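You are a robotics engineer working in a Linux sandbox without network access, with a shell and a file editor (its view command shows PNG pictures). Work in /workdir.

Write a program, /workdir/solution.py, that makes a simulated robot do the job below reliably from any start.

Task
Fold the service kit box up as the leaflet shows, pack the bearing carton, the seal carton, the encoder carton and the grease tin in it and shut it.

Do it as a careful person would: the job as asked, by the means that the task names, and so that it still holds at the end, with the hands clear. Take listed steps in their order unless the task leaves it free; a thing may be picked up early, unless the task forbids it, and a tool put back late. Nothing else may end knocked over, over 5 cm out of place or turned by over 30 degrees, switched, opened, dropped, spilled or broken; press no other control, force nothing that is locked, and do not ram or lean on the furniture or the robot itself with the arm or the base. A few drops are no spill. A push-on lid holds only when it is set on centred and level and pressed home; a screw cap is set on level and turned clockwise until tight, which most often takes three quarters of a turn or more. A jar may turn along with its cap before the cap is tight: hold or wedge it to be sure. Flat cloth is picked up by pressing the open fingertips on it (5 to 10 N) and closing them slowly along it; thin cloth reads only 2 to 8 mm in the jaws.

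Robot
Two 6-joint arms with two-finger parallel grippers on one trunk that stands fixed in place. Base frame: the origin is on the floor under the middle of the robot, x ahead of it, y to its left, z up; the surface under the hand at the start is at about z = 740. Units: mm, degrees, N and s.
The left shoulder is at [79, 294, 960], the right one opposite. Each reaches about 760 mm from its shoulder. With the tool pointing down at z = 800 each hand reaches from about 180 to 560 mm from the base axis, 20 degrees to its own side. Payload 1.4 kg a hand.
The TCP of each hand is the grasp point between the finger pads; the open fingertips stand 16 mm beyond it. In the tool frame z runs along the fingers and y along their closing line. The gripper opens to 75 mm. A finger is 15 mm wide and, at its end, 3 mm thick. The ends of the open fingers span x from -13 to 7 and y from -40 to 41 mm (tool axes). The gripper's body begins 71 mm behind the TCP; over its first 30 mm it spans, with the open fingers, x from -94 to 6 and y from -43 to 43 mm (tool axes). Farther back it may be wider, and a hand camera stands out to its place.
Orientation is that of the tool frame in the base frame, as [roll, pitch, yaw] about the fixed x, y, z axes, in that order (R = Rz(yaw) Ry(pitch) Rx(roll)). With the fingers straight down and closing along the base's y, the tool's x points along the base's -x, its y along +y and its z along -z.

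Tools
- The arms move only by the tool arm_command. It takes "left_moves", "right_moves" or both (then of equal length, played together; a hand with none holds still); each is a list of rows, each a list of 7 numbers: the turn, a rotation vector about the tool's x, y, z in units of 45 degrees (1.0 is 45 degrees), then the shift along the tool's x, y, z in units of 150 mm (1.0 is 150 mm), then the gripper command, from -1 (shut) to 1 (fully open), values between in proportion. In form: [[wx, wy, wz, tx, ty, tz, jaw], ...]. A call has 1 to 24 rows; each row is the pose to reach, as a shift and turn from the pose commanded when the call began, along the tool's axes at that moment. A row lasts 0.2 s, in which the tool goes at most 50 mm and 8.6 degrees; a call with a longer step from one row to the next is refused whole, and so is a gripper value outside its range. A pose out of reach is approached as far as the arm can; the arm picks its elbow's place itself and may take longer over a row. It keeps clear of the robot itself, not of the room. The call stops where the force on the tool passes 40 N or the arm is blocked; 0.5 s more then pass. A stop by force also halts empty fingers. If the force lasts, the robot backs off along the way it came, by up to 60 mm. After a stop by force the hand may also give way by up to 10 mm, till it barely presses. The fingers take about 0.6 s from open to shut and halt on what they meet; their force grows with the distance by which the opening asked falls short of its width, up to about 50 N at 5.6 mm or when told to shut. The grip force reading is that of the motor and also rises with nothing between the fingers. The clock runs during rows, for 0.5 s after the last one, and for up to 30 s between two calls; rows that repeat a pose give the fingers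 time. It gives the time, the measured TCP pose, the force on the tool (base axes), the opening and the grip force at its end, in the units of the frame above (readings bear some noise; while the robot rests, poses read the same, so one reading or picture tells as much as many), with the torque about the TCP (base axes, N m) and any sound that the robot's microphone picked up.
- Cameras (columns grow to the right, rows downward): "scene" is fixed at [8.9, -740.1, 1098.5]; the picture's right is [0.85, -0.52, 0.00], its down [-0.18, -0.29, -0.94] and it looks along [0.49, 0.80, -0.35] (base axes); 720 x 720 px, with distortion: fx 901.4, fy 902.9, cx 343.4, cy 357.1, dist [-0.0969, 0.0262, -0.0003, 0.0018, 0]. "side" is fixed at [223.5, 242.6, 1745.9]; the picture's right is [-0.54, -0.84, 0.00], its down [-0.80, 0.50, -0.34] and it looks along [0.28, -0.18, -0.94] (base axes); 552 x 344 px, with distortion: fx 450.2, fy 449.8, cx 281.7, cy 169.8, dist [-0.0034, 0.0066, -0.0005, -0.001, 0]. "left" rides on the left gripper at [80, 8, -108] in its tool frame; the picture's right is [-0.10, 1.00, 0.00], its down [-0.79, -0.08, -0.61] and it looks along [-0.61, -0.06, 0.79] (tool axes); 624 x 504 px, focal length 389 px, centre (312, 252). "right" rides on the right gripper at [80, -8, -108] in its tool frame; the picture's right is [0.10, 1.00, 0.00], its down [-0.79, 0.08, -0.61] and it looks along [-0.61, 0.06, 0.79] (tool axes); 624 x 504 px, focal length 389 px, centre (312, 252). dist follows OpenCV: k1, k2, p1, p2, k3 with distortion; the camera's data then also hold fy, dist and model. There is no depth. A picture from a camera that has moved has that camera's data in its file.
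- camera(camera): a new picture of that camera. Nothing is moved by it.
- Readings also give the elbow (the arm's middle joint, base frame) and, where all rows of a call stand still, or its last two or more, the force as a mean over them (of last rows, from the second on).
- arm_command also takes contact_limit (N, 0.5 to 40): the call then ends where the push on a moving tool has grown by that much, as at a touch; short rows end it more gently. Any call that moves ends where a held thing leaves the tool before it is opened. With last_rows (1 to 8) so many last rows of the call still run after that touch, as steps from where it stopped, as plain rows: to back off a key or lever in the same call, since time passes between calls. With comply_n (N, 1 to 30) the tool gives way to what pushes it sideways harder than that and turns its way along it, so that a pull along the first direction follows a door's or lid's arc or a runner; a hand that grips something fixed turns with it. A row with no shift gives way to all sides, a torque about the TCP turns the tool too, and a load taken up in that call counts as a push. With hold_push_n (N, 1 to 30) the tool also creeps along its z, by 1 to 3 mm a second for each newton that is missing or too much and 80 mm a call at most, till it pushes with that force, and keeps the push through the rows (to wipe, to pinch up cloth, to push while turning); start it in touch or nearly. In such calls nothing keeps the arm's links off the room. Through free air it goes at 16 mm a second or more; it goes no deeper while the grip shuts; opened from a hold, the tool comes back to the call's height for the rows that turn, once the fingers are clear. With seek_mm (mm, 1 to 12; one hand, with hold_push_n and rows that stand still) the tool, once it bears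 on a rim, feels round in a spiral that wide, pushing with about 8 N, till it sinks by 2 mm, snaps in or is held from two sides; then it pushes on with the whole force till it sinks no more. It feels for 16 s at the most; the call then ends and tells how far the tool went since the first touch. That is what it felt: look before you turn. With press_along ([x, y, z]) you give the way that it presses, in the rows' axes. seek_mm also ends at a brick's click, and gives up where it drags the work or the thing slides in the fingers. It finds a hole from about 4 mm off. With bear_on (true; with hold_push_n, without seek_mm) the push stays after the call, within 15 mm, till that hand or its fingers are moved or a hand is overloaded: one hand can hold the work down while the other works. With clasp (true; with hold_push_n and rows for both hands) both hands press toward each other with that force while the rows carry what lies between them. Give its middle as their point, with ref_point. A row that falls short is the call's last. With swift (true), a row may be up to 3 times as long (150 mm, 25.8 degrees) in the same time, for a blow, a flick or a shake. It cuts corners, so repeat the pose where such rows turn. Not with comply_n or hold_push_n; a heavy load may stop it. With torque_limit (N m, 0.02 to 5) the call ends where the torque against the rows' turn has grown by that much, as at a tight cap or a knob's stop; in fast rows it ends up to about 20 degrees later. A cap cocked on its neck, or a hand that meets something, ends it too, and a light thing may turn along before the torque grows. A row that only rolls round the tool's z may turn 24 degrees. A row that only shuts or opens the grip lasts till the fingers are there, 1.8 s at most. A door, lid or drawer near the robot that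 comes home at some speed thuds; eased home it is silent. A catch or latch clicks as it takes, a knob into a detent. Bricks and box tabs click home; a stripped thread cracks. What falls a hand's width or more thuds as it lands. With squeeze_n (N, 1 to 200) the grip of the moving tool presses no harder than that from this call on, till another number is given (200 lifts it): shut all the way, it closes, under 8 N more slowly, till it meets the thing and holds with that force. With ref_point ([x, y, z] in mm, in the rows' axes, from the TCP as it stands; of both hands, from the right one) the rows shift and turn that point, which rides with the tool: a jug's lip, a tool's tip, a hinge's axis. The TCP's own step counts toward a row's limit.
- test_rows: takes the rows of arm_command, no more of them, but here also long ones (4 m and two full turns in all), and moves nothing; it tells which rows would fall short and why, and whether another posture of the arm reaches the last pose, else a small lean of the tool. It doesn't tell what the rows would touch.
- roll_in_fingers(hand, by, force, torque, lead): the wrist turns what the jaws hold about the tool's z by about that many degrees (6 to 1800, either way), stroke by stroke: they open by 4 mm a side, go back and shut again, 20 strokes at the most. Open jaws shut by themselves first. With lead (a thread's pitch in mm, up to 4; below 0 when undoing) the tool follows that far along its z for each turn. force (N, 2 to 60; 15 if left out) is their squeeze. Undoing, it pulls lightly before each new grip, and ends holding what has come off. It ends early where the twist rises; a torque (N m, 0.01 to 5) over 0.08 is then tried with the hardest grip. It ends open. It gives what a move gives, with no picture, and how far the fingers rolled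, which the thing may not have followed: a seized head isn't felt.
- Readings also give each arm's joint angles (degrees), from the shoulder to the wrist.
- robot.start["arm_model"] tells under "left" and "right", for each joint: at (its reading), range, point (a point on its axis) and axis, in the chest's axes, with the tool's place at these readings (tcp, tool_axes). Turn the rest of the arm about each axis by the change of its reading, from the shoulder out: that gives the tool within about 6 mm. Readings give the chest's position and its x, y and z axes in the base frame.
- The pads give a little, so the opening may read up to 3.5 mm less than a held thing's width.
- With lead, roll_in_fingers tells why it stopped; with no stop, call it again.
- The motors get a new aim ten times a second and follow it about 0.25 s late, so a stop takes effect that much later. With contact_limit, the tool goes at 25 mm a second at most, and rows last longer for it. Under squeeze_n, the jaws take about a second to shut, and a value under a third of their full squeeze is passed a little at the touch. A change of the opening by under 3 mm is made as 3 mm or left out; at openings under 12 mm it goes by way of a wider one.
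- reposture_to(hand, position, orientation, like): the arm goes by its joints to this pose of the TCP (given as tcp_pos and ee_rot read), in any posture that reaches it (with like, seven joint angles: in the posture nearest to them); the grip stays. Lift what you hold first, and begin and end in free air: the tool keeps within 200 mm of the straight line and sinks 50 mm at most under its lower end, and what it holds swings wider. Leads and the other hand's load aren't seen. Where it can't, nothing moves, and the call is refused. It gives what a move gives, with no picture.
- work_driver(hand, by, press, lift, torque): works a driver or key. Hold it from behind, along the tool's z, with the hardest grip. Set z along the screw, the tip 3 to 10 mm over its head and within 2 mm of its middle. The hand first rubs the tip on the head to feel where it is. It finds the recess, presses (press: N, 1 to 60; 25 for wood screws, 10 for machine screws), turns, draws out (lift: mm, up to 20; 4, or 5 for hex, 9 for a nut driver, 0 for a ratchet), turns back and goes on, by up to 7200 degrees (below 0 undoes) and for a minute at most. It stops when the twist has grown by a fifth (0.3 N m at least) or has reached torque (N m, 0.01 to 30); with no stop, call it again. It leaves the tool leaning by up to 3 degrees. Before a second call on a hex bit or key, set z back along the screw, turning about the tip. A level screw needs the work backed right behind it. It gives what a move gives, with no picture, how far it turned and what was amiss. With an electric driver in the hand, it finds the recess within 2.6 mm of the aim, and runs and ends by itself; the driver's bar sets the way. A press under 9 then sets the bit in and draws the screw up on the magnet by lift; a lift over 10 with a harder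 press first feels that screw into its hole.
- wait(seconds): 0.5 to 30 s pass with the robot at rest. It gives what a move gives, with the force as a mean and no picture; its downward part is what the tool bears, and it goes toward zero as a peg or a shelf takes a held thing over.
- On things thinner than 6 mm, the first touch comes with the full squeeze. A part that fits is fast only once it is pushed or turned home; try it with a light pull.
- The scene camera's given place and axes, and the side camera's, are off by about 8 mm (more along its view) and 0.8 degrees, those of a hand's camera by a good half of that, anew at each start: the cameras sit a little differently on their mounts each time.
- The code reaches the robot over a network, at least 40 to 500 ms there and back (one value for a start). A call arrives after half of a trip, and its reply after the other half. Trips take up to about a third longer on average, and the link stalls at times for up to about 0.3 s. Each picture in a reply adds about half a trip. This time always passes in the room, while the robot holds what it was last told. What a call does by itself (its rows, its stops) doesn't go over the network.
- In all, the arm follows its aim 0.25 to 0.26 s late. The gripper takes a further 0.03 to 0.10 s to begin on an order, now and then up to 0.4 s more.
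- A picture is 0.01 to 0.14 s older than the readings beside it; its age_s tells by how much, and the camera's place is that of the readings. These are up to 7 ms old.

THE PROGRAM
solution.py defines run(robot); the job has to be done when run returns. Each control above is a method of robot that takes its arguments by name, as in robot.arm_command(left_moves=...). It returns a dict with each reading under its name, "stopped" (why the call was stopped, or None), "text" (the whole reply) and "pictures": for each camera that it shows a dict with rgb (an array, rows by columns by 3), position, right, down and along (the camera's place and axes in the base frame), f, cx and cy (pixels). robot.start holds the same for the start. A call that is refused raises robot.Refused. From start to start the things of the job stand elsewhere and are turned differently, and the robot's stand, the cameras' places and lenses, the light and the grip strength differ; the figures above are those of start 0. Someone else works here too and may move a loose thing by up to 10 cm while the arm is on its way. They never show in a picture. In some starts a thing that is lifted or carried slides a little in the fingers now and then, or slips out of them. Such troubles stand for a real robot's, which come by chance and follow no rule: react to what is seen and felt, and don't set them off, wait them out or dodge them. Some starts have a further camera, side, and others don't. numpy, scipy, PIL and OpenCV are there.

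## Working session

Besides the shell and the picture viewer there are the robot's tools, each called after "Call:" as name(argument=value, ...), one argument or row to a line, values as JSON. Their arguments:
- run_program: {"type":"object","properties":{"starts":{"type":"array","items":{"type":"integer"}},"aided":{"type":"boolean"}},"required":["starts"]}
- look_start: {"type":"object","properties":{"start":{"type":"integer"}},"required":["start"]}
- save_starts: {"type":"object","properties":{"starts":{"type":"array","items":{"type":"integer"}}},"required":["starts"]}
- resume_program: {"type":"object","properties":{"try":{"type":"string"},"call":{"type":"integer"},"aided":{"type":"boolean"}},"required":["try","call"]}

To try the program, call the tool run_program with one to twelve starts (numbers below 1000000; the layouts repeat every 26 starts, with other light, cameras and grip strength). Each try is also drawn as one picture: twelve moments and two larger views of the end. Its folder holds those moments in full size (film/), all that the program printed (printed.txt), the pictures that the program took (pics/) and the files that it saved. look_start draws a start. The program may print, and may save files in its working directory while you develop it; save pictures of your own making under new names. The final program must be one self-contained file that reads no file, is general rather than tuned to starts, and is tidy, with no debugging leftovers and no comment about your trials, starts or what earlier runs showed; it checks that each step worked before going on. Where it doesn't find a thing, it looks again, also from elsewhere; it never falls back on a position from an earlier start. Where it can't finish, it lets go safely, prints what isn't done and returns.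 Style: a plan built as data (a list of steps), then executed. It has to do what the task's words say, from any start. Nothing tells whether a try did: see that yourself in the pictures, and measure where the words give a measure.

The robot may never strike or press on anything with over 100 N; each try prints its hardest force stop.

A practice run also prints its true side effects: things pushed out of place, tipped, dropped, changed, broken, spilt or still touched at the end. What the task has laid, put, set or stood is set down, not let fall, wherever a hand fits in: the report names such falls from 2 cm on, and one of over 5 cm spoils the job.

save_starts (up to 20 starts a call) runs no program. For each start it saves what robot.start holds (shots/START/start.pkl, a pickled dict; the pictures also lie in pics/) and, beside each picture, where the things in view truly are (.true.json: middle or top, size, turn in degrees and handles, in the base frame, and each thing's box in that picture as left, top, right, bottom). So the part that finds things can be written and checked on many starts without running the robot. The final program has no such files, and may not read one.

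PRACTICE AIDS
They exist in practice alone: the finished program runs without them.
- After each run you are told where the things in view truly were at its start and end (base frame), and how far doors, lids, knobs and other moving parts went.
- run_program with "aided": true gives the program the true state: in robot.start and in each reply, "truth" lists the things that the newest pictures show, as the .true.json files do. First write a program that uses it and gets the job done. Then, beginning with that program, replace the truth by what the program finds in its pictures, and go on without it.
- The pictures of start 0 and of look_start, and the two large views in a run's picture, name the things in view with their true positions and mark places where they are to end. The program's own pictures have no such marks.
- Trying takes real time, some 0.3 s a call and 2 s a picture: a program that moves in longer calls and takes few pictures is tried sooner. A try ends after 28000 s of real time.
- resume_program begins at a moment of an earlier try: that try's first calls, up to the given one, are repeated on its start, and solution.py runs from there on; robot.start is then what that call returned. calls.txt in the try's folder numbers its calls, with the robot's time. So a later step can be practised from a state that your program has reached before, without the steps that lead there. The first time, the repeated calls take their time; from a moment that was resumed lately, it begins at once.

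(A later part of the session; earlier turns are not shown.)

```bash
cd /workdir; cat dev/p7_job.py dev/p7a_slide.py
```

```text
# ----------------------------------------------------------------- the job

LEVEL = vec(1, 1, 0)
LOST = 0.25  # the misfit above which the box is searched for
# Where the left hand looks round from: its place, its camera's side, its lean and its roll. The right hand mirrors it.
SURVEY = (((390, 150, 990), 180, 20, 0), ((330, 280, 990), 235, 15, 0), ((330, 240, 900), 120, 5, -15), ((400, 130, 880), 190, 12, -25))


class Job:
    """The robot, what it believes about the room, and the moves that all steps share."""

    def __init__(self, robot):
        self.body = Body(robot)
        self.arms = self.body.arms
        self.belief = Belief(self.body)
        self.fixed = [name for name in robot.start["pictures"] if name not in HANDS]
        self.things, self.held, self.edge = {}, {}, 0.0

    @property
    def box(self):
        return self.belief.box

    def look(self, *cameras, folds=None, moved=2.0):
        """See where the box is, which may have moved a little, and how far the creases named in `folds` are folded."""
        belief, folds = self.belief, folds or {}
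        views = [belief.view(name) for name in dict.fromkeys(cameras + ("scene",) * bool(folds))]
        before = belief.x.copy(), belief.cov.copy()
        if belief.follow(views, folds, moved) > LOST:
            views += [belief.view(name) for name in self.fixed if name not in [view.name for view in views]]
            belief.x[:BLOCK["folds"].start], belief.cov = before[0][:BLOCK["folds"].start], before[1].copy()
            belief.search(views, [self.box], 140, 40)
            if belief.follow(views, folds, 5) > LOST:
                belief.x, belief.cov = before
                belief.refresh(views)
                raise Trouble("the box does not look as it should")
        return views

    def look_round(self):
        """Pictures from the survey's places, one after another."""
        for (place, facing, lean, roll), (hand, s) in product(SURVEY, zip(HANDS, (1, -1))):
            goal = Goal(vec(*place) * (1, s, 1), tool_axes(s * facing, lean, s * roll), OPEN, np.zeros(3))
            if rank(self.body, [Way(hand, [goal])], self.blocks(), self.edge) and self.go(hand, self.arms[hand].joints_for(goal), OPEN):
                view = self.belief.view(hand)
                self.belief.fit(view, (40, 24, 16, 10, 6, 4, 3))
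                self.belief.refresh([view])
                yield view

    def survey(self):
        """Find the blank, learn from it how far the arms and cameras are off, and find what else is on the table."""
        belief = self.belief
        views = [belief.view(name, picture) for name, picture in self.body.robot.start["pictures"].items()]
        belief.search(views, [Box(vec(430, 0), yaw) for yaw in (0, 180)], 260, 88)
        views += self.look_round()
        belief.refresh(views)
        self.edge = table_edge(views)
        self.things["leaflet"] = find_leaflet(views, self.edge)
        for name in SIZES:
            self.spot(name, views)
        return views

    def spot(self, name, views, near=WORK_MIDDLE, span=640):
        """Note where pictures show a thing. False if they don't."""
        thing = find_thing(views, name, near, span, TABLE)
        if thing and self.box.holds(thing.centre):
            thing = find_thing(views, name, thing.centre, 12, TABLE + CARD)
        if thing:
            self.things[name] = thing
        return bool(thing)

    def find(self, name):
        """Find a thing anew: from where the cameras are, and else from the survey's places."""
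        if not self.spot(name, [self.belief.view(camera) for camera in (*self.fixed, *HANDS)]):
            if not any(self.spot(name, [view]) for view in self.look_round()):
                raise Trouble("it is not found")

    def blocks(self, without=(), box=None):
        things = [block for name, block in self.things.items() if name not in without]
        return panel_blocks(box or self.box, without) + things

    def plan(self, ways, box, without=()):
        ways = rank(self.body, ways, self.blocks(without, box), self.edge)
        if not ways:
            raise Trouble("it is out of reach")
        return ways

    def go(self, hand, end, jaw):
        """The jaws close before the way, or open after it."""
        arm, held = self.arms[hand], self.held.get(hand)
        blocks, narrow = [replace(b, half=b.half + 22 * bool(held)) for b in self.blocks([held])], min(jaw, arm.jaw)
        way = route(self.body, hand, end, arm.width if held else narrow, blocks)
        if way is None:
            return False
        stops = [(inverse(hand, *arm.commanded), narrow)] * int(narrow < arm.jaw) + [(q, narrow) for q in way]
        if not self.body.play({hand: stops + [(end, jaw)] * int(narrow < jaw)}, carrying=bool(held)):
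            raise Trouble(f"the {hand} arm was stopped on its way")
        arm.settle()
        return True

    def rest(self, hand):
        arm = self.arms[hand]
        if np.abs(inverse(hand, *arm.commanded) - REST[hand]).max() > 1:
            if not self.go(hand, REST[hand], arm.jaw if self.held.get(hand) else OPEN):
                raise Trouble(f"the {hand} arm has no clear way back")

    def travel(self, hand, goal):
        """Through free air to a goal."""
        end = self.arms[hand].joints_for(goal)
        if not self.go(hand, end, goal.jaw):
            self.rest(hand)
            if not self.go(hand, end, goal.jaw):
                raise Trouble(f"the {hand} arm has no clear way there")
        self.arms[hand].goal = goal

    def make_room(self, way):
        """Take the other arm back if it stands near where this one is to work."""
        idle = self.arms[other(way.hand)]
        if ball_gaps(way.balls, balls(idle.name, idle.q, idle.jaw)).min() < 70:
            self.rest(idle.name)

    def approach(self, way):
        """Go to where a way begins, and see whether the box still lies as it did."""
        before = self.box
        self.travel(way.hand, way.goals[0])
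        self.look(way.hand)
        if before.distance(self.box) > 25:
            raise Trouble("the box is not where it was")

    def move(self, hand, *goals, **options):
        self.follow({hand: goals}, **options)

    def follow(self, paths, **options):
        if not self.body.follow(paths, **options):
            raise Trouble(self.body.reply["stopped"] or "a pose was out of reach")

    def miss(self, hand, goal):
        return goal.point - self.arms[hand].at(goal.offset)

    def aim(self, hand, goal, within=1.2):
        """Go to a goal and take out what the joints' friction leaves. Returns that correction."""
        arm, told = self.arms[hand], goal
        self.move(hand, goal, step=20)
        for _ in range(2):
            miss = self.miss(hand, goal)
            if np.linalg.norm(miss) < within:
                break
            told = told.shifted(0.8 * miss, axes=turned_by(0.6 * turn_of(goal.axes @ arm.pose()[1].T)) @ told.axes)
            self.move(hand, told)
        return told.point - goal.point

    def track(self, goals, shifts, gain=0.6, **options):
        """Go to one goal a hand. `shifts` gathers what the hands named in it fall short by."""
        self.follow({h: [g.shifted(shifts.get(h, 0))] for h, g in goals.items()}, **options)
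        for h in shifts.keys() & goals.keys():
            shift = shifts[h] + gain * self.miss(h, goals[h])
            shifts[h] = shift * 25 / max(np.linalg.norm(shift), 25)

    def let_go(self):
        """Set down what is held, ease off, open and take both hands back."""
        for hand, arm in self.arms.items():
            arm.commanded = (arm.read_tcp, arm.read_axes)
            arm.settle()
            if self.held.pop(hand, None) and arm.width > 20:
                self.body.move(hand, arm.goal.shifted((TABLE - arm.at()[2]) * EZ), step=10, contact_limit=12)
            eased = replace(arm.goal, jaw=min(arm.width + 24, OPEN))
            self.body.move(hand, eased, eased, eased.shifted(np.clip(TABLE + 150 - arm.at()[2], 0, 90) * EZ))
        for hand in HANDS + HANDS:
            self.go(hand, REST[hand], OPEN)


@dataclass
class Step:
    """A line of the plan. It offers ways for a working hand and for a helping one, does its work by the
    best of them, and is done when its panel stays folded by `least` degrees. It aims at `angle`."""
    name: str
    angle: float = 0.0
    least: float = 0.0
    comfort = 4.5  # the cost of its ways above which a better place for the box is sought

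    def __str__(self):
        return f"{type(self).__name__.lower()} {self.name}"

    def done(self, job):
        return job.box.angles[self.name] > self.least

    def outcome(self, box):
        return box.folded({self.name: max(self.angle, box.angles[self.name])})

    def touched(self):
        return family(self.name)

    def prepare(self, job):
        pass

    def helpers(self, job, box):
        return []

    def mismatch(self, worker, helper):
        return 0.0

    def choose(self, job, box):
        workers, helpers = job.plan(self.workers(job, box), box, self.touched()), self.helpers(job, box)
        if not helpers:
            return workers[:1]
        return best_pair(workers[:30], self.rank_helpers(job, helpers, box), self.mismatch)

    def rank_helpers(self, job, ways, box):
        return job.plan(ways, box)


class Crease:
    """A place on a crease, and the hand's stance over it: jaws across the crease."""

    def __init__(self, box, name, along, camera=1, lean=0.0):
        panel = PANELS[name]
        r, t = box.frames()[panel.parent]
        self.name, self.stance, self.camera, self.lean = name, (along, camera, lean), camera, lean
        self.point = r @ (panel.pivot + along * np.abs(panel.axis)) + t
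        self.axis, self.up = r @ panel.axis, r[:, 2]
        self.out = np.cross(self.up, self.axis)
        self.upright = np.column_stack([camera * self.axis, -camera * self.out, -self.up]) @ rot(EY, -lean)

    def on(self, box):
        return Crease(box, self.name, *self.stance)

    def ray(self, angle):
        return self.out * cosd(angle) + self.up * sind(angle)

    def axes(self, roll):
        """The hand's body rolls toward the inside of the fold."""
        return rot(self.axis, roll) @ self.upright

    def inner_tip(self, width):
        return tip_point(self.lean, self.camera * width / 2)

    def outer_tip(self, width):
        return tip_point(self.lean, -self.camera * width / 2)


def stances(box, name, places, leans=(-25, -10, 0, 15, 30, 42)):
    for along, camera, lean in product(places, (1, -1), leans):
        crease = Crease(box, name, along, camera, lean)
        for hand in HANDS:
            yield hand, crease, 0.4 * abs(lean - 10) / 30


def crease_moment(name, angle):
    """N mm that it takes to fold a crease this far."""
    length = np.ptp(PANELS[name].outline @ PANELS[name].axis)
    stiffness = 0.025 if name == "top" else 0.04 if PANELS[name].axis[0] else 0.092
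    return length * min(stiffness * min(angle, 0.38 * angle + 10.5), 2.0)


SPRING_BACK = 0.65  # the share of a fold beyond its elastic part that stays


def overfold(rest):
    """How far a crease has to go for it to spring back to `rest`."""
    return rest / SPRING_BACK + 17


# ----------------------------------------------------------- holding the box

def tip_point(lean, across=0.0):
    """The corner of the fingertips that touches first."""
    return vec(np.interp(lean, (-5, 5), (-5, 6)), across, TIP)


def pin_ways(box, spots, push=np.zeros(3)):
    """Ways to press the open fingertips on card that lies flat. A spot is u, v and the force."""
    ways = []
    for facing, lean in product(range(0, 360, 24), (-20, 0, 18, 32, 43)):
        axes = tool_axes(box.yaw + facing, lean)
        for (u, v, weight), hand in product(spots, HANDS):
            down = Goal(box.at(u, v), axes, OPEN, tip_point(lean), -weight * EZ)
            ways.append(Way(hand, [down.slack().shifted(75 * EZ), bracing(down, push), down], abs(lean - 10) / 100, (u, v)))
    return ways


def pin(job, way):
    job.approach(way)
    down = replace(way.goals[-1], point=job.box.at(*way.detail))
    job.move(way.hand, down.slack().shifted(8 * EZ), down.slack(), down, step=20)
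    miss = job.miss(way.hand, down)
    if abs(miss[2]) > 12:
        raise Trouble("the holding hand did not land on the card")
    return down.shifted(-miss * LEVEL)


def unpin(job, hand, down):
    job.move(hand, down.slack(), down.slack().shifted(75 * EZ), step=40)


def bracing(down, force):
    """The holding hand's goal while the other one pushes on the box with `force`."""
    return replace(down, force=down.force - 0.7 * force * LEVEL)


def braced(job, hand, path, shift, down, **options):
    """One hand works while the other one holds against it. Returns how far the first falls short."""
    job.follow({hand: [g.shifted(shift) for g in path], other(hand): [bracing(down, g.force) for g in path]}, **options)
    return job.miss(hand, path[-1])


UPRIGHT = 12.0


def wall_grip(crease, box, jaw, beyond=0.0):
    """Fingers on both faces of a standing wall. They hold it up to `beyond` degrees nearer to upright."""
    crease, angle = crease.on(box), min(box.angles[crease.name] + beyond, 90)
    return Goal(crease.point + 24 * crease.ray(angle), crease.axes(angle - 90), jaw)


def drawn_back(goal, by):
    return goal.shifted(-by * goal.axes[:, 2], jaw=36)


def hold_ways(box, places):
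    ways = []
    for name in places:
        for hand, crease, cost in stances(box, name, places[name]):
            grip = wall_grip(crease, box, 36, UPRIGHT)
            ways.append(Way(hand, [grip.shifted(60 * EZ), grip], cost, crease))
    return ways


def hold(job, way):
    """Take the box by a wall. Returns the hand's goal."""
    job.approach(way)
    grip = wall_grip(way.detail, job.box, 36, UPRIGHT)
    grip = grip.shifted(job.aim(way.hand, grip.shifted(40 * EZ)))
    job.move(way.hand, grip, step=20)
    job.move(way.hand, replace(grip, jaw=0), hold=3, squeeze_n=35)
    return replace(grip, jaw=0)


def release(job, hand, grip):
    free = grip.slack(jaw=36)
    job.move(hand, grip.slack(), free, free, free.shifted(60 * EZ))


# --------------------------------------------------------- sliding the box

def carried(goal, box, there):
    """A goal that has moved with the box."""
    turn = rot(EZ, there.yaw - box.yaw)
    return replace(goal, point=there.at(0, 0) + turn @ (goal.point - box.at(0, 0)), axes=turn @ goal.axes)


HANDLES = {"side+": (-35, 0, 35), "side-": (-35, 0, 35), "wing+": (225,), "wing-": (225,), "flap": (0,)}


def slide(job, goal):
    """Take the box by a panel that stands up, and slide it to a place or a part of the way."""
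    box = job.box
    walls = {n: places for n, places in HANDLES.items() if box.angles[n] > 55 and ("side" in n or box.angles["back"] < 5)}
    grips = job.plan(hold_ways(box, walls), box, walls) if walls else []
    for share in (1, 0.6, 0.3):
        there = box.toward(goal, share)
        later = lambda w: [carried(g, box, b) for g in w.goals for b in (box.toward(there, 0.5), there)]
        ways = [replace(w, goals=w.goals + later(w), cost=w.cost + 2 * ("side" not in w.detail.name)) for w in grips]
        ways = rank(job.body, ways, list(job.things.values()), job.edge)
        if ways:
            break
    else:
        raise Trouble("the box cannot be slid")
    way, hand = ways[0], ways[0].hand
    job.note("slide", hand, way.detail.name, way.detail.stance, "%.1f" % way.cost)
    job.rest(other(hand))
    hold(job, way)
    end = wall_grip(way.detail, there, 0, UPRIGHT).shifted(-job.miss(hand, wall_grip(way.detail, job.box, 0, UPRIGHT)))
    job.move(hand, end, step=15, turn=3)
    release(job, hand, end.shifted(job.aim(hand, end, 2.5)))
    job.belief.expect_place(there, 10)
    job.look(hand, "scene")
    turn = rot(EZ, job.box.yaw - box.yaw)
    for thing in job.things.values():
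        if box.holds(thing.centre):
            thing.centre, thing.axes = job.box.at(0, 0) + turn @ (thing.centre - box.at(0, 0)), turn @ thing.axes


def crowding(job, box, there):
    """How unwelcome a place for the box is, for the table's edge and what stands in the way."""
    def overlaps(b):
        points = b.outline()
        gaps = [t.gaps(points * LEVEL + (TABLE + 2) * EZ).min() for t in job.things.values() if not box.holds(t.centre)]
        return np.array(gaps)

    fixed = np.array([name not in CELLS for name, t in job.things.items() if not box.holds(t.centre)])
    least = np.min([overlaps(box.toward(there, share)) for share in (0.25, 0.5, 0.75, 1)], 0)
    struck = least < np.minimum(overlaps(box) - 1, np.where(fixed, 25, 8))
    points = there.outline()
    overhang = min(there.centre[0] - 65, points[:, 0].mean() - 70) < job.edge or points[:, 0].min() < 175
    return (struck * np.where(fixed, PROHIBITIVE, 1.5)).sum() + PROHIBITIVE * overhang


GOOD_ENOUGH = 4.5


def effort(job, step, box):
    """The chosen ways for a step, and their cost."""
    try:
        ways = step.choose(job, box)
    except Trouble:
        return 2 * PROHIBITIVE, None
    return sum(w.cost for w in ways), ways


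def rough_effort(job, step, box, places):
    """A quick estimate of a step's cost with the box at each of the places."""
    workers, helpers = step.workers(job, box), step.helpers(job, box)
    costs = [strain_elsewhere(job.arms[h], workers, box, places) for h in HANDS]
    if helpers:
        costs = [c + strain_elsewhere(job.arms[other(h)], helpers, box, places) for c, h in zip(costs, HANDS)]
    return np.minimum(*costs)


def better_place(job, steps, present):
    """A place for the box that suits the next step, and if it can be those after it."""
    box = job.box
    if all(box.angles[name] < 55 for name in HANDLES):
        return None
    places = np.array(list(product(range(330, 520, 25), range(-160, 161, 40), np.arange(-45, 46, 15) + 180 * round(box.yaw / 180))), float)
    boxes = [replace(box, centre=p[:2], yaw=p[2]) for p in places]
    extra = np.array([crowding(job, box, b) + box.distance(b) / 250 for b in boxes])
    keep = np.nonzero(extra < PROHIBITIVE)[0]
    rough, later = rough_effort(job, steps[0], box, places[keep]), steps[0].outcome(box)
    keep, rough = keep[rough < PROHIBITIVE], rough[rough < PROHIBITIVE]
    if not len(keep):
        return None
    for step in steps[1:4]:
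        extra[keep] += 0.3 * np.minimum(rough_effort(job, step, later, places[keep]), 2 * GOOD_ENOUGH)
        later = step.outcome(later)
    best, lowest, tried = None, np.inf, []
    for k in keep[np.argsort(rough + extra[keep])]:
        if len(tried) >= (8 if best else 25):
            break
        if all(boxes[k].distance(b) > 45 for b in tried):
            tried.append(boxes[k])
            cost = effort(job, steps[0], boxes[k])[0]
            if cost < min(0.75 * present, PROHIBITIVE) and cost + extra[k] < lowest:
                best, lowest = boxes[k], cost + extra[k]
    return best


def arrange(job, steps):
    """Ways for the first of the steps. The box is slid to a better place first if they are awkward."""
    cost, ways = effort(job, steps[0], job.box)
    for allowed in steps[0].comfort + vec(0, 2, 4, 5):
        there = better_place(job, steps, cost) if cost > allowed else None
        if there is None:
            break
        job.note("awkward", steps[0], "%.1f" % cost, "to", there.centre, there.yaw)
        slide(job, there)
        cost, ways = effort(job, steps[0], job.box)
    if ways is None:
        raise Trouble("it is out of reach")
    job.note("==", steps[0], [(w.hand, getattr(w.detail, "stance", None) or str(w.detail)[-24:], round(float(w.cost), 1)) for w in ways])
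    job.make_room(ways[-1])
    return ways
```

```bash
cd /workdir; cat dev/p7b_fold.py dev/p7c_hem.py
```

```text
# ------------------------------------------------- the sides, wings and flap

STARTED = 30.0


def flap_of(name):
    """How far a panel's edge is from its crease, and the places along the crease where it can be worked."""
    return {"side": (WALL, (-55, -28, 0, 28, 55)), "wing": (43.8, (205, 228, 250)), "flap": (44.4, (-30, 0, 30))}[name[:4]]


def over_foot(crease, foot, height, roll=0.0):
    return Goal(foot + height * crease.up, crease.axes(roll), OPEN, crease.inner_tip(OPEN))


class Lift(Step):
    """One hand holds the blank down, the other takes a panel's edge up."""

    @staticmethod
    def path(crease, begin, end):
        """The outer finger's pad pushes on the edge, and its friction takes the edge along."""
        length = flap_of(crease.name)[0]

        def goal(angle, pushing):
            force = crease_moment(crease.name, angle) / length * crease.ray(angle + 90) * (angle > begin)
            if begin < 8:
                point, roll = crease.point + length * crease.ray(angle) - 1.5 * crease.ray(angle + 90), angle * 0.4 - 6
                force = force - 12 * crease.ray(angle) + 2 * crease.up
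            else:
                below = min(length * sind(begin) - 3, 14)
                point, roll = crease.point + length * crease.ray(angle) - below * crease.up, angle * 0.1 - 5
                force = force - (9 * crease.ray(angle) if angle > begin else 4 * crease.out)
            return Goal(point, crease.axes(roll), OPEN, crease.outer_tip(OPEN), force * pushing)

        return [goal(begin, 0).shifted(11 * crease.out)] + [goal(angle, 1) for angle in np.linspace(begin, end, 7)]

    def workers(self, job, box):
        ways = []
        for hand, crease, cost in stances(box, self.name, flap_of(self.name)[1]):
            path = self.path(crease, 0, 55)
            ways.append(Way(hand, [path[0].shifted(50 * EZ), *path[:2], path[-1], self.path(crease, 15, 80)[-1]], cost, crease))
        return ways

    def helpers(self, job, box):
        outward = np.sign(PANELS[self.name].pivot[0])
        spots = [(-outward * u, v, 21) for u in (15, 65) for v in (-55, -20, 20, 55)]
        return pin_ways(box, spots, -13 * outward * box.axes[:, 0])

    def mismatch(self, worker, helper):
        return ((helper.detail[1] - worker.detail.stance[0]) / 45) ** 2

    def act(self, job, worker, helper):
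        hand, down = worker.hand, pin(job, helper)
        job.approach(worker)
        for _ in range(5):
            if self.done(job):
                break
            begin, crease = job.box.angles[self.name], worker.detail.on(job.box)
            end, weight = (55, -4 * EZ) if begin < 8 else (80, 0 * EZ)
            beside, *path = self.path(crease, begin, end)
            shift = job.aim(hand, beside.shifted(6 * EZ)) * LEVEL
            job.move(hand, beside.shifted(shift, force=weight), path[0].shifted(shift, force=weight - 3 * crease.out), step=8)
            job.note("touch", hand, crease)
            pressed = replace(path[0], force=path[0].force * LEVEL + weight)
            for part, angle in (([pressed] + path[:4], (begin + end) / 2), (path[4:], end), (path[-1:], end)):
                onward = crease.ray(angle + 90)
                shift = shift + 0.8 * onward * np.clip(braced(job, hand, part, shift, down, step=25) @ onward, 0, 15)
                job.note("up", hand, crease)
            away = replace(worker.goals[0], point=beside.point + 45 * EZ + 10 * crease.out)
            job.follow({hand: [path[-1].slack(), away], helper.hand: [down]}, step=45)
            job.look(hand, folds={self.name: (begin - 5, 90)})
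        unpin(job, helper.hand, down)


class Pinch(Step):
    """The inner finger stands on the parent panel. The outer one is squeezed to the panel's
    edge and takes it up as the hand rolls."""
    comfort = 2.2

    @staticmethod
    def path(crease, inside, begin, weight=25.0):
        length, foot, path = flap_of(crease.name)[0], crease.point - inside * crease.out + CARD / 2 * crease.up, []
        below = min(length * sind(begin), 12)
        for angle in np.arange(begin, 90, 6):
            span = crease.point + length * crease.ray(angle) - CARD / 2 * crease.ray(angle + 90) - foot
            width = math.sqrt(span @ span - below ** 2)
            roll = math.degrees(math.atan2(span @ crease.up, span @ crease.out) - math.atan2(below, width))
            lift = crease_moment(crease.name, angle - 0.7 * begin) / length * crease.ray(angle + 90)
            if roll < (32 if begin < 8 else 40):
                path.append(Goal(foot, crease.axes(roll), 0, crease.inner_tip(width), -weight * crease.up, np.cross(span, lift) / 1000))
        return [replace(path[0], moment=np.cross(12 * crease.out, path[0].force) / 1000)] + path[1:]

    def workers(self, job, box):
        (length, places), ways = flap_of(self.name), []
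        for hand, crease, cost in stances(box, self.name, places):
            path = [replace(g, jaw=length + 20) for g in self.path(crease, OPEN - length - 7, 10)]
            ways.append(Way(hand, [over_foot(crease, path[0].point, h, -2.3) for h in (70, 0)] + path[:2] + path[-1:], cost, crease))
        return ways

    def act(self, job, way):
        hand, arm, length = way.hand, job.arms[way.hand], flap_of(self.name)[0]
        job.approach(way)
        for _ in range(5):
            if self.done(job):
                break
            begin, crease = max(job.box.angles[self.name], 0), way.detail.on(job.box)
            foot = self.path(crease, OPEN - length * cosd(begin) - 7, begin)[0].point
            shift = job.aim(hand, over_foot(crease, foot, 8 + length * sind(begin), -2.3)) * LEVEL
            stand = over_foot(crease, foot + shift, 0, -2.3)
            both = replace(stand, force=-13 * crease.up, moment=np.cross(30 * crease.out, -13 * crease.up) / 1000)
            job.move(hand, stand, both, step=12)
            job.move(hand, replace(both, jaw=0, offset=crease.inner_tip(OPEN - 6)), hold=2, squeeze_n=5)
            job.note("touch", hand, crease)
            if arm.width > length * cosd(begin) + 10:
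                path = self.path(crease, arm.width - length * cosd(begin), begin)
                shift = (arm.at(crease.inner_tip(arm.width)) - path[0].point) * LEVEL
                path = [g.shifted(shift) for g in path]
                job.move(hand, path[0])
                job.body.move(hand, *path, turn=8, step=45, squeeze_n=18)
                job.note("roll", hand, crease)
            foot = arm.at(crease.inner_tip(arm.width))
            job.move(hand, replace(over_foot(crease, foot, 0, 15), force=-5 * crease.up), *(over_foot(crease, foot, h) for h in (8, 70)))
            job.look(hand, folds={self.name: (begin - 5, 80)})


@dataclass
class Fold(Step):
    """The inner finger stands on the parent panel. The jaws close on a panel that has been started, first on its
    edge and then on its outer face, so that their opening sets its angle. It goes no farther than `limit`."""
    limit: float = 172.0
    comfort = 1.4

    @staticmethod
    def path(crease, inside, begin, end):
        length, foot, path = flap_of(crease.name)[0], crease.point - inside * crease.out + CARD / 2 * crease.up, []
        for angle in np.linspace(begin, end, 9):
            roll = np.interp(angle, (begin, max(begin + 35, 110), 150, 172), (0, 38, 38, 30))
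            line, face = crease.ray(roll), crease.ray(angle - 90)
            width = ((crease.point - foot) @ face + CARD / 2) / (line @ face) + 1.5 * sind(roll)
            if angle - roll < 90:
                width = (crease.point + length * crease.ray(angle) + CARD / 2 * face - foot) @ line
            width, (weight, pull) = min(width, OPEN), (20, 3) if angle < 115 else (16, 5)
            path.append(Goal(foot, crease.axes(roll), width - 1.5, crease.inner_tip(width), -weight * crease.up - pull * crease.out))
        return path

    def reach_in(self, angle):
        """How far inside the crease the inner finger can stand while the outer one clears the panel's edge."""
        return min(OPEN - 8 - flap_of(self.name)[0] * cosd(angle), 48)

    def workers(self, job, box):
        ways = []
        for hand, crease, cost in stances(box, self.name, flap_of(self.name)[1]):
            first, last = (self.path(crease, self.reach_in(begin), begin, min(self.limit, 150)) for begin in (35, 75))
            ways.append(Way(hand, [over_foot(crease, first[0].point, 70), first[0], first[5], first[-1], last[0], last[-1]], cost, crease))
        return ways

    def act(self, job, way):
        hand, arm, end = way.hand, job.arms[way.hand], min(overfold(self.angle), self.limit)
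        job.approach(way)
        for _ in range(4):
            begin, crease = job.box.angles[self.name], way.detail.on(job.box)
            if begin > self.angle - 4:
                break
            inside = self.reach_in(begin)
            until = end if inside > 42 else min(end, 135)
            foot = self.path(crease, inside, begin, until)[0].point
            shift = job.aim(hand, over_foot(crease, foot, flap_of(self.name)[0] * sind(begin) + 8)) * LEVEL
            stand = over_foot(crease, foot + shift, 0)
            job.move(hand, stand, replace(stand, force=-10 * crease.up), step=15, hold=1)
            landed = arm.at(stand.offset)
            path = self.path(crease, (crease.point - landed) @ crease.out, begin, until)
            path = [g.shifted(crease.axis * ((landed - g.point) @ crease.axis)) for g in path]
            job.note("stand", hand, crease)
            back = []
            for part in (path[:1], path[1:3], path[3:5], path[5:7], path[7:]):
                if not job.body.move(hand, *part, step=20, turn=4, squeeze_n=30):
                    break
                job.note("at w%.1f" % part[-1].jaw, hand, crease)
                back = [replace(part[0], force=0.75 * part[0].force)] + back[:2]
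            foot = path[0].point
            job.move(hand, *back, replace(over_foot(crease, foot, 0), force=-4 * crease.up),
                     *(over_foot(crease, foot + 6 * crease.out, height) for height in (10, 75)))
            job.look(hand, folds={self.name: (begin - 5, 110)})
            if until == self.limit and self.done(job):
                break
            if until == end:
                end = min(end + 0.8 * (self.angle - job.box.angles[self.name]) / SPRING_BACK, self.limit)


# ----------------------------------------------------------------- the ears

class Twist(Step):
    """Pinch an ear and twist it in, while the other hand holds the box down."""

    def goal(self, box, grip, angle, jaw):
        """The fingers come down along the crease and lie on both faces of the ear."""
        camera, lean = grip
        crease = Crease(box, self.name, 119 * np.sign(PANELS[self.name].outline[0, 0]))
        down, ray = -np.sign(crease.axis[2]) * crease.axis, crease.ray(angle)
        axes = np.column_stack([camera * ray, camera * np.cross(down, ray), down]) @ rot(EY, -lean)
        return Goal(crease.point + 40 * ray, axes, jaw)

    def tilted(self, box, tilt):
        side = PANELS[self.name].parent
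        return box.folded({side: box.angles[side] + tilt})

    def workers(self, job, box):
        ways = []
        for ahead, tilt, camera, lean in product((0, 25), (0, 8, 16), (1, -1), (-30, -15, 0, 15, 30)):
            begin = box.angles[self.name] + ahead
            turns = (begin, 45 + ahead), (max(begin, 45), 3), (90, 26), (115, 3), (overfold(self.angle), 3)
            goals = [self.goal(self.tilted(box, tilt), (camera, lean), *turn) for turn in turns]
            goals = [goals[0].shifted(65 * EZ), *goals, goals[2].shifted(65 * EZ)]
            ways += [Way(hand, goals, ahead / 60 + tilt / 30 + abs(lean) / 60, ((camera, lean), tilt, ahead)) for hand in HANDS]
        return ways

    def helpers(self, job, box):
        return pin_ways(box, [(u, -np.sign(PANELS[self.name].pivot[1]) * v, 14) for u in (-45, 0, 45) for v in (30, 110, 160)])

    def mismatch(self, worker, helper):
        return np.linalg.norm(helper.goals[-1].point - worker.goals[3].point) / 300

    def act(self, job, worker, helper):
        hand, (grip, tilt, ahead), end = worker.hand, worker.detail, overfold(self.angle)
        down, side = pin(job, helper), PANELS[self.name].parent
        job.approach(worker)
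        for _ in range(3):
            box = job.box
            if box.angles[self.name] > self.angle - 5:
                break
            ahead *= box.angles[self.name] < 45
            begin = box.angles[self.name] + ahead
            at = lambda angle, jaw: self.goal(self.tilted(box, tilt), grip, angle, jaw)
            loose = lambda angle, jaw: replace(at(angle, jaw), point=self.goal(box, grip, angle, jaw).point)
            astride = loose(begin, 45 + ahead)
            shift = job.aim(hand, astride.shifted(34 * EZ))
            job.move(hand, astride.shifted(shift), step=15)
            job.move(hand, astride.shifted(shift, jaw=0), hold=3, squeeze_n=30)
            job.note("  pinched", job.arms[hand].width)
            job.move(hand, *[at(angle, 0) for angle in np.linspace(begin, end, int(end - begin) // 8 + 1)], turn=8.4, hold=12)
            job.note("  twisted", job.arms[hand].width, job.arms[hand].load.round(), job.spy.angles())
            eased = self.angle + 18
            job.move(hand, *[at(angle, 0) for angle in np.linspace(end, eased, 7)], turn=8.4)
            job.move(hand, at(eased, 26), at(eased, 26), loose(self.angle, 26), loose(self.angle, 26).shifted(65 * EZ))
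            job.look(hand, folds={self.name: (-10, 115), side: (box.angles[side] - 6, 95)})
            end += min(0.8 * (self.angle - job.box.angles[self.name]) / SPRING_BACK, 8)
        unpin(job, helper.hand, down)


# ----------------------------------------------------- the rolled front wall
# Its state is the front wall's angle and the curl: the sum of the two creases of its top.
# The first of these is the softer one and bends first.

FRONT_PANELS = ("front", "top", "inner", "side+", "side-", "front ear+", "front ear-")


def curled(box, wall, curl):
    top = min(0.83 * curl, 88)
    return box.folded({"front": wall, "top": top, "inner": curl - top})


class FrontStep(Step):
    """The helping hand holds the floor down behind the working one."""

    def helpers(self, job, box):
        spots = [(u, v, np.clip(800 / (HALF_V - v) + 4, 12, 25)) for u, v in product((-45, -15, 15, 45), (-5, 20, 45))]
        return pin_ways(box, spots, 14 * box.axes[:, 1])

    def mismatch(self, worker, helper):
        return (helper.detail[1] / 45) ** 2 + ((helper.detail[0] - worker.detail.stance[0]) / 50) ** 2


class Curl(FrontStep):
    """The outer finger's pad pushes on the inner wall's edge and takes it off the table."""

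    @staticmethod
    def path(box, crease):
        def goal(curl):
            point = curled(box, curl / 12, curl).on("inner", crease.stance[0], -192.2, -1.5)
            force = 1.4 * crease_moment("top", 0.83 * curl) / 58 * crease.ray(curl + 90) - 8 * crease.ray(curl) + 2 * EZ * (curl > 0)
            return Goal(point, crease.axes(curl * 0.3 - 6), OPEN, crease.outer_tip(OPEN), force)

        return [goal(0).slack().shifted(11 * crease.out)] + [goal(curl) for curl in np.linspace(0, 72, 7)]

    def touched(self):
        return family("front")

    def workers(self, job, box):
        ways = []
        for hand, crease, cost in stances(box, "front", (-15, 0, 15), (-20, -8, 8, 20, 32)):
            path = self.path(box, crease)
            ways.append(Way(hand, [path[0].shifted(60 * EZ), *path[:2], path[-1]], cost, crease))
        return ways

    def act(self, job, worker, helper):
        hand, down = worker.hand, pin(job, helper)
        job.approach(worker)
        for _ in range(4):
            if self.done(job):
                break
            crease = worker.detail.on(job.box)
            beside, *path = self.path(job.box, crease)
            shift = job.aim(hand, beside.shifted(6 * EZ)) * LEVEL
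            job.move(hand, beside.shifted(shift, force=-4 * EZ), path[0].shifted(shift, force=-4 * EZ - 3 * crease.out), step=8)
            for part in ([replace(path[0], force=path[0].force - 4 * EZ)] + path[:4], path[4:], path[-1:], path[-1:]):
                shift = shift + 0.8 * np.clip(braced(job, hand, part, shift, down, step=25), -20, 20)
                job.note("", hand, crease)
            job.follow({hand: [path[-1].slack().shifted(15 * crease.out), worker.goals[0].shifted(15 * crease.out + 15 * EZ)],
                        helper.hand: [down]}, step=45)
            job.look(hand, folds={"front": (0, 20), "top": (0, 60)})
        unpin(job, helper.hand, down)


class Hoist(FrontStep):
    """Take the inner wall by its faces, curl it over, and draw the front wall up by it."""

    @staticmethod
    def path(box, crease):
        def goal(wall, curl):
            point = curled(box, wall, curl).on("inner", crease.stance[0], -ROLL_V - 30)
            return Goal(point, crease.axes(np.clip(wall + curl - 90, -58, 10)), 0)

        first = box.angles["front"], box.angles["top"] + box.angles["inner"]
        return [goal(*shape) for shape in (first, (10, 60), (8, 80), (6, 102), (25, 85), (45, 62), (62, 48), (45, 47), (30, 46))]

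    def outcome(self, box):
        return curled(box, self.angle, 46)

    def workers(self, job, box):
        ways = []
        for hand, crease, cost in stances(box, "front", (-15, 0, 15), (-20, -8, 8, 20, 32)):
            path = self.path(box, crease)
            goals = [drawn_back(path[0], 60), drawn_back(path[0], 0), path[3], path[6], drawn_back(path[-1], 45)]
            ways.append(Way(hand, goals, cost, crease))
        return ways

    def act(self, job, worker, helper):
        hand, down = worker.hand, pin(job, helper)
        job.approach(worker)
        path = self.path(job.box, worker.detail.on(job.box))
        shift = job.aim(hand, drawn_back(path[0], 35))
        job.move(hand, drawn_back(path[0], 0).shifted(shift), step=20)
        job.move(hand, path[0].shifted(shift), hold=3, squeeze_n=40)
        for part in (path[1:4], path[3:4], path[4:7], path[6:7]):
            shift = shift + 0.8 * np.clip(braced(job, hand, part, shift, down), -20, 20)
            job.note("", hand, worker.detail)
        job.move(hand, *path[7:], *(drawn_back(path[-1], by) for by in (0, 0, 45)))
        job.look(hand, folds={"front": (0, 50), "top": (20, 60)})
        unpin(job, helper.hand, down)


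class Roll(FrontStep):
    """Stand the front wall up, roll its inner wall in over the ears, and press the tabs home."""
    LEAN = -25.0
    # The hand's roll, the outer fingertip's height, the opening, and the inner finger's push.
    CLOSING = ((-62, 33, 73, 0), (-50, 31, 73, 1), (-40, 27, 72, 3), (-31, 24, 69, 6), (-25, 22, 65, 10), (-20, 21, 59, 14),
               (-16, 20, 53, 15), (-13, 20, 47, 16), (-10, 20, 41, 16), (-5, 20, 34, 4), (0, 20, 22, 1), (0, 20, 8, 0))

    @staticmethod
    def raising(box, crease):
        """The outer fingertip stands the front wall up, while the inner one passes over the inner wall."""
        path = []
        for wall in [*np.linspace(np.clip(box.angles["front"], 22, 60), 78, 5), 85, 88]:
            normal, lever = crease.ray(wall + 90), np.interp(wall, (85, 88), (46, 37))
            point = crease.point + lever * crease.ray(wall) - 1.5 * normal
            path.append(Goal(point, crease.axes(-61 - wall / 12), OPEN, crease.outer_tip(OPEN), 0.13 * (wall - 22) * normal))
        return [path[0].slack().shifted(40 * crease.out)] + path

    def closing(self, crease):
        """The outer fingertip backs the front wall. The hand rolls about it and the jaws close,
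        so that the inner pad takes the inner wall's edge round and down over the ears."""
        path = []
        for roll, high, width, press in self.CLOSING:
            outer, axes = crease.point + high * EZ + 3 * crease.out, crease.axes(roll)
            span = axes @ (crease.inner_tip(width) - crease.outer_tip(width))
            path.append(Goal(outer, axes, width, crease.outer_tip(width), -4 * crease.out - press * EZ, np.cross(span, -press * EZ) / 1000))
        return path

    def latching(self, box, crease, jaw, press=0.0):
        """The hand leans over till its body bears on the wall's top."""
        axes, tips, heel = Crease(box, "front", *crease.stance[:2], self.LEAN).axes(0), vec(-5, 0, TIP), vec(-94, 0, -71)
        lever = axes @ (heel - tips)
        return Goal(crease.point + (WALL + 3 - lever[2]) * EZ - 3.5 * crease.out, axes, jaw, tips,
                    -press * EZ, np.cross(lever, -press * EZ) / 1000)

    def touched(self):
        return FRONT_PANELS

    def outcome(self, box):
        return box.folded({**dict.fromkeys(FRONT_PANELS, 90), "top": 80, "inner": 100})

    def workers(self, job, box):
        ways = []
        for camera, lean, hand in product((1, -1), (-20, -8, 8, 20, 32), HANDS):
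            crease = Crease(box, "front", -40 * camera, camera, lean)
            up, close = self.raising(box, crease), self.closing(crease)
            goals = [up[0].shifted(20 * EZ + 15 * crease.out), up[1], up[-2], close[0], close[6], close[-1],
                     self.latching(box, crease, 10, 30), wall_grip(crease, self.outcome(box), 40).shifted(60 * EZ)]
            ways.append(Way(hand, goals, abs(lean) / 60, crease))
        return ways

    def act(self, job, worker, helper):
        hand, down = worker.hand, pin(job, helper)
        job.approach(worker)
        box, crease = job.box, worker.detail.on(job.box)
        start, *path = self.raising(box, crease)
        shift = job.aim(hand, start)
        for goal in path:
            shift = shift + 0.6 * braced(job, hand, [goal], shift, down, step=20)
            job.note("", hand, crease)
        job.ck()
        closing, free = self.closing(crease), shift
        for goal in closing[:-3]:
            paths = {hand: [goal.shifted(shift)], helper.hand: [bracing(down, goal.force)]}
            gave_way = not job.body.follow(paths, step=15, hold=1, squeeze_n=200) or job.miss(hand, goal)[2] > 9
            job.note("w%.0f" % goal.jaw, hand, crease)
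            if gave_way:
                break
            shift = shift + 0.4 * job.miss(hand, goal)
        shift = free
        for goal in closing[-3:]:
            shift = shift + 0.6 * braced(job, hand, [goal], shift, down, step=15, hold=1)
            job.note("w%.0f" % goal.jaw, hand, crease)
        job.ck()
        leant = self.latching(box, crease, 14).shifted(shift + 6 * EZ)
        job.follow({hand: [goal.slack(jaw=14).shifted(shift), leant], helper.hand: [down]})
        job.note("leant", hand, crease)
        job.move(hand, replace(leant, jaw=0), hold=5, squeeze_n=9)
        job.body.sounds.clear()
        for press in (10, 20, 26, 30, 34):
            job.move(hand, self.latching(box, crease, 0, press).shifted(shift * LEVEL), hold=2)
            job.note("p%d" % press, hand, crease)
            if job.body.sounds.count("click") > 1:
                break
        free = self.latching(box, crease, 40).shifted(shift)
        job.move(hand, replace(free, jaw=0), free, free, worker.goals[-1])
        unpin(job, helper.hand, down)
        for name in FRONT_PANELS:
            job.belief.assume([FOLD[name]], self.outcome(box).angles[name], 3.0)
        job.look(hand, "scene")
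```

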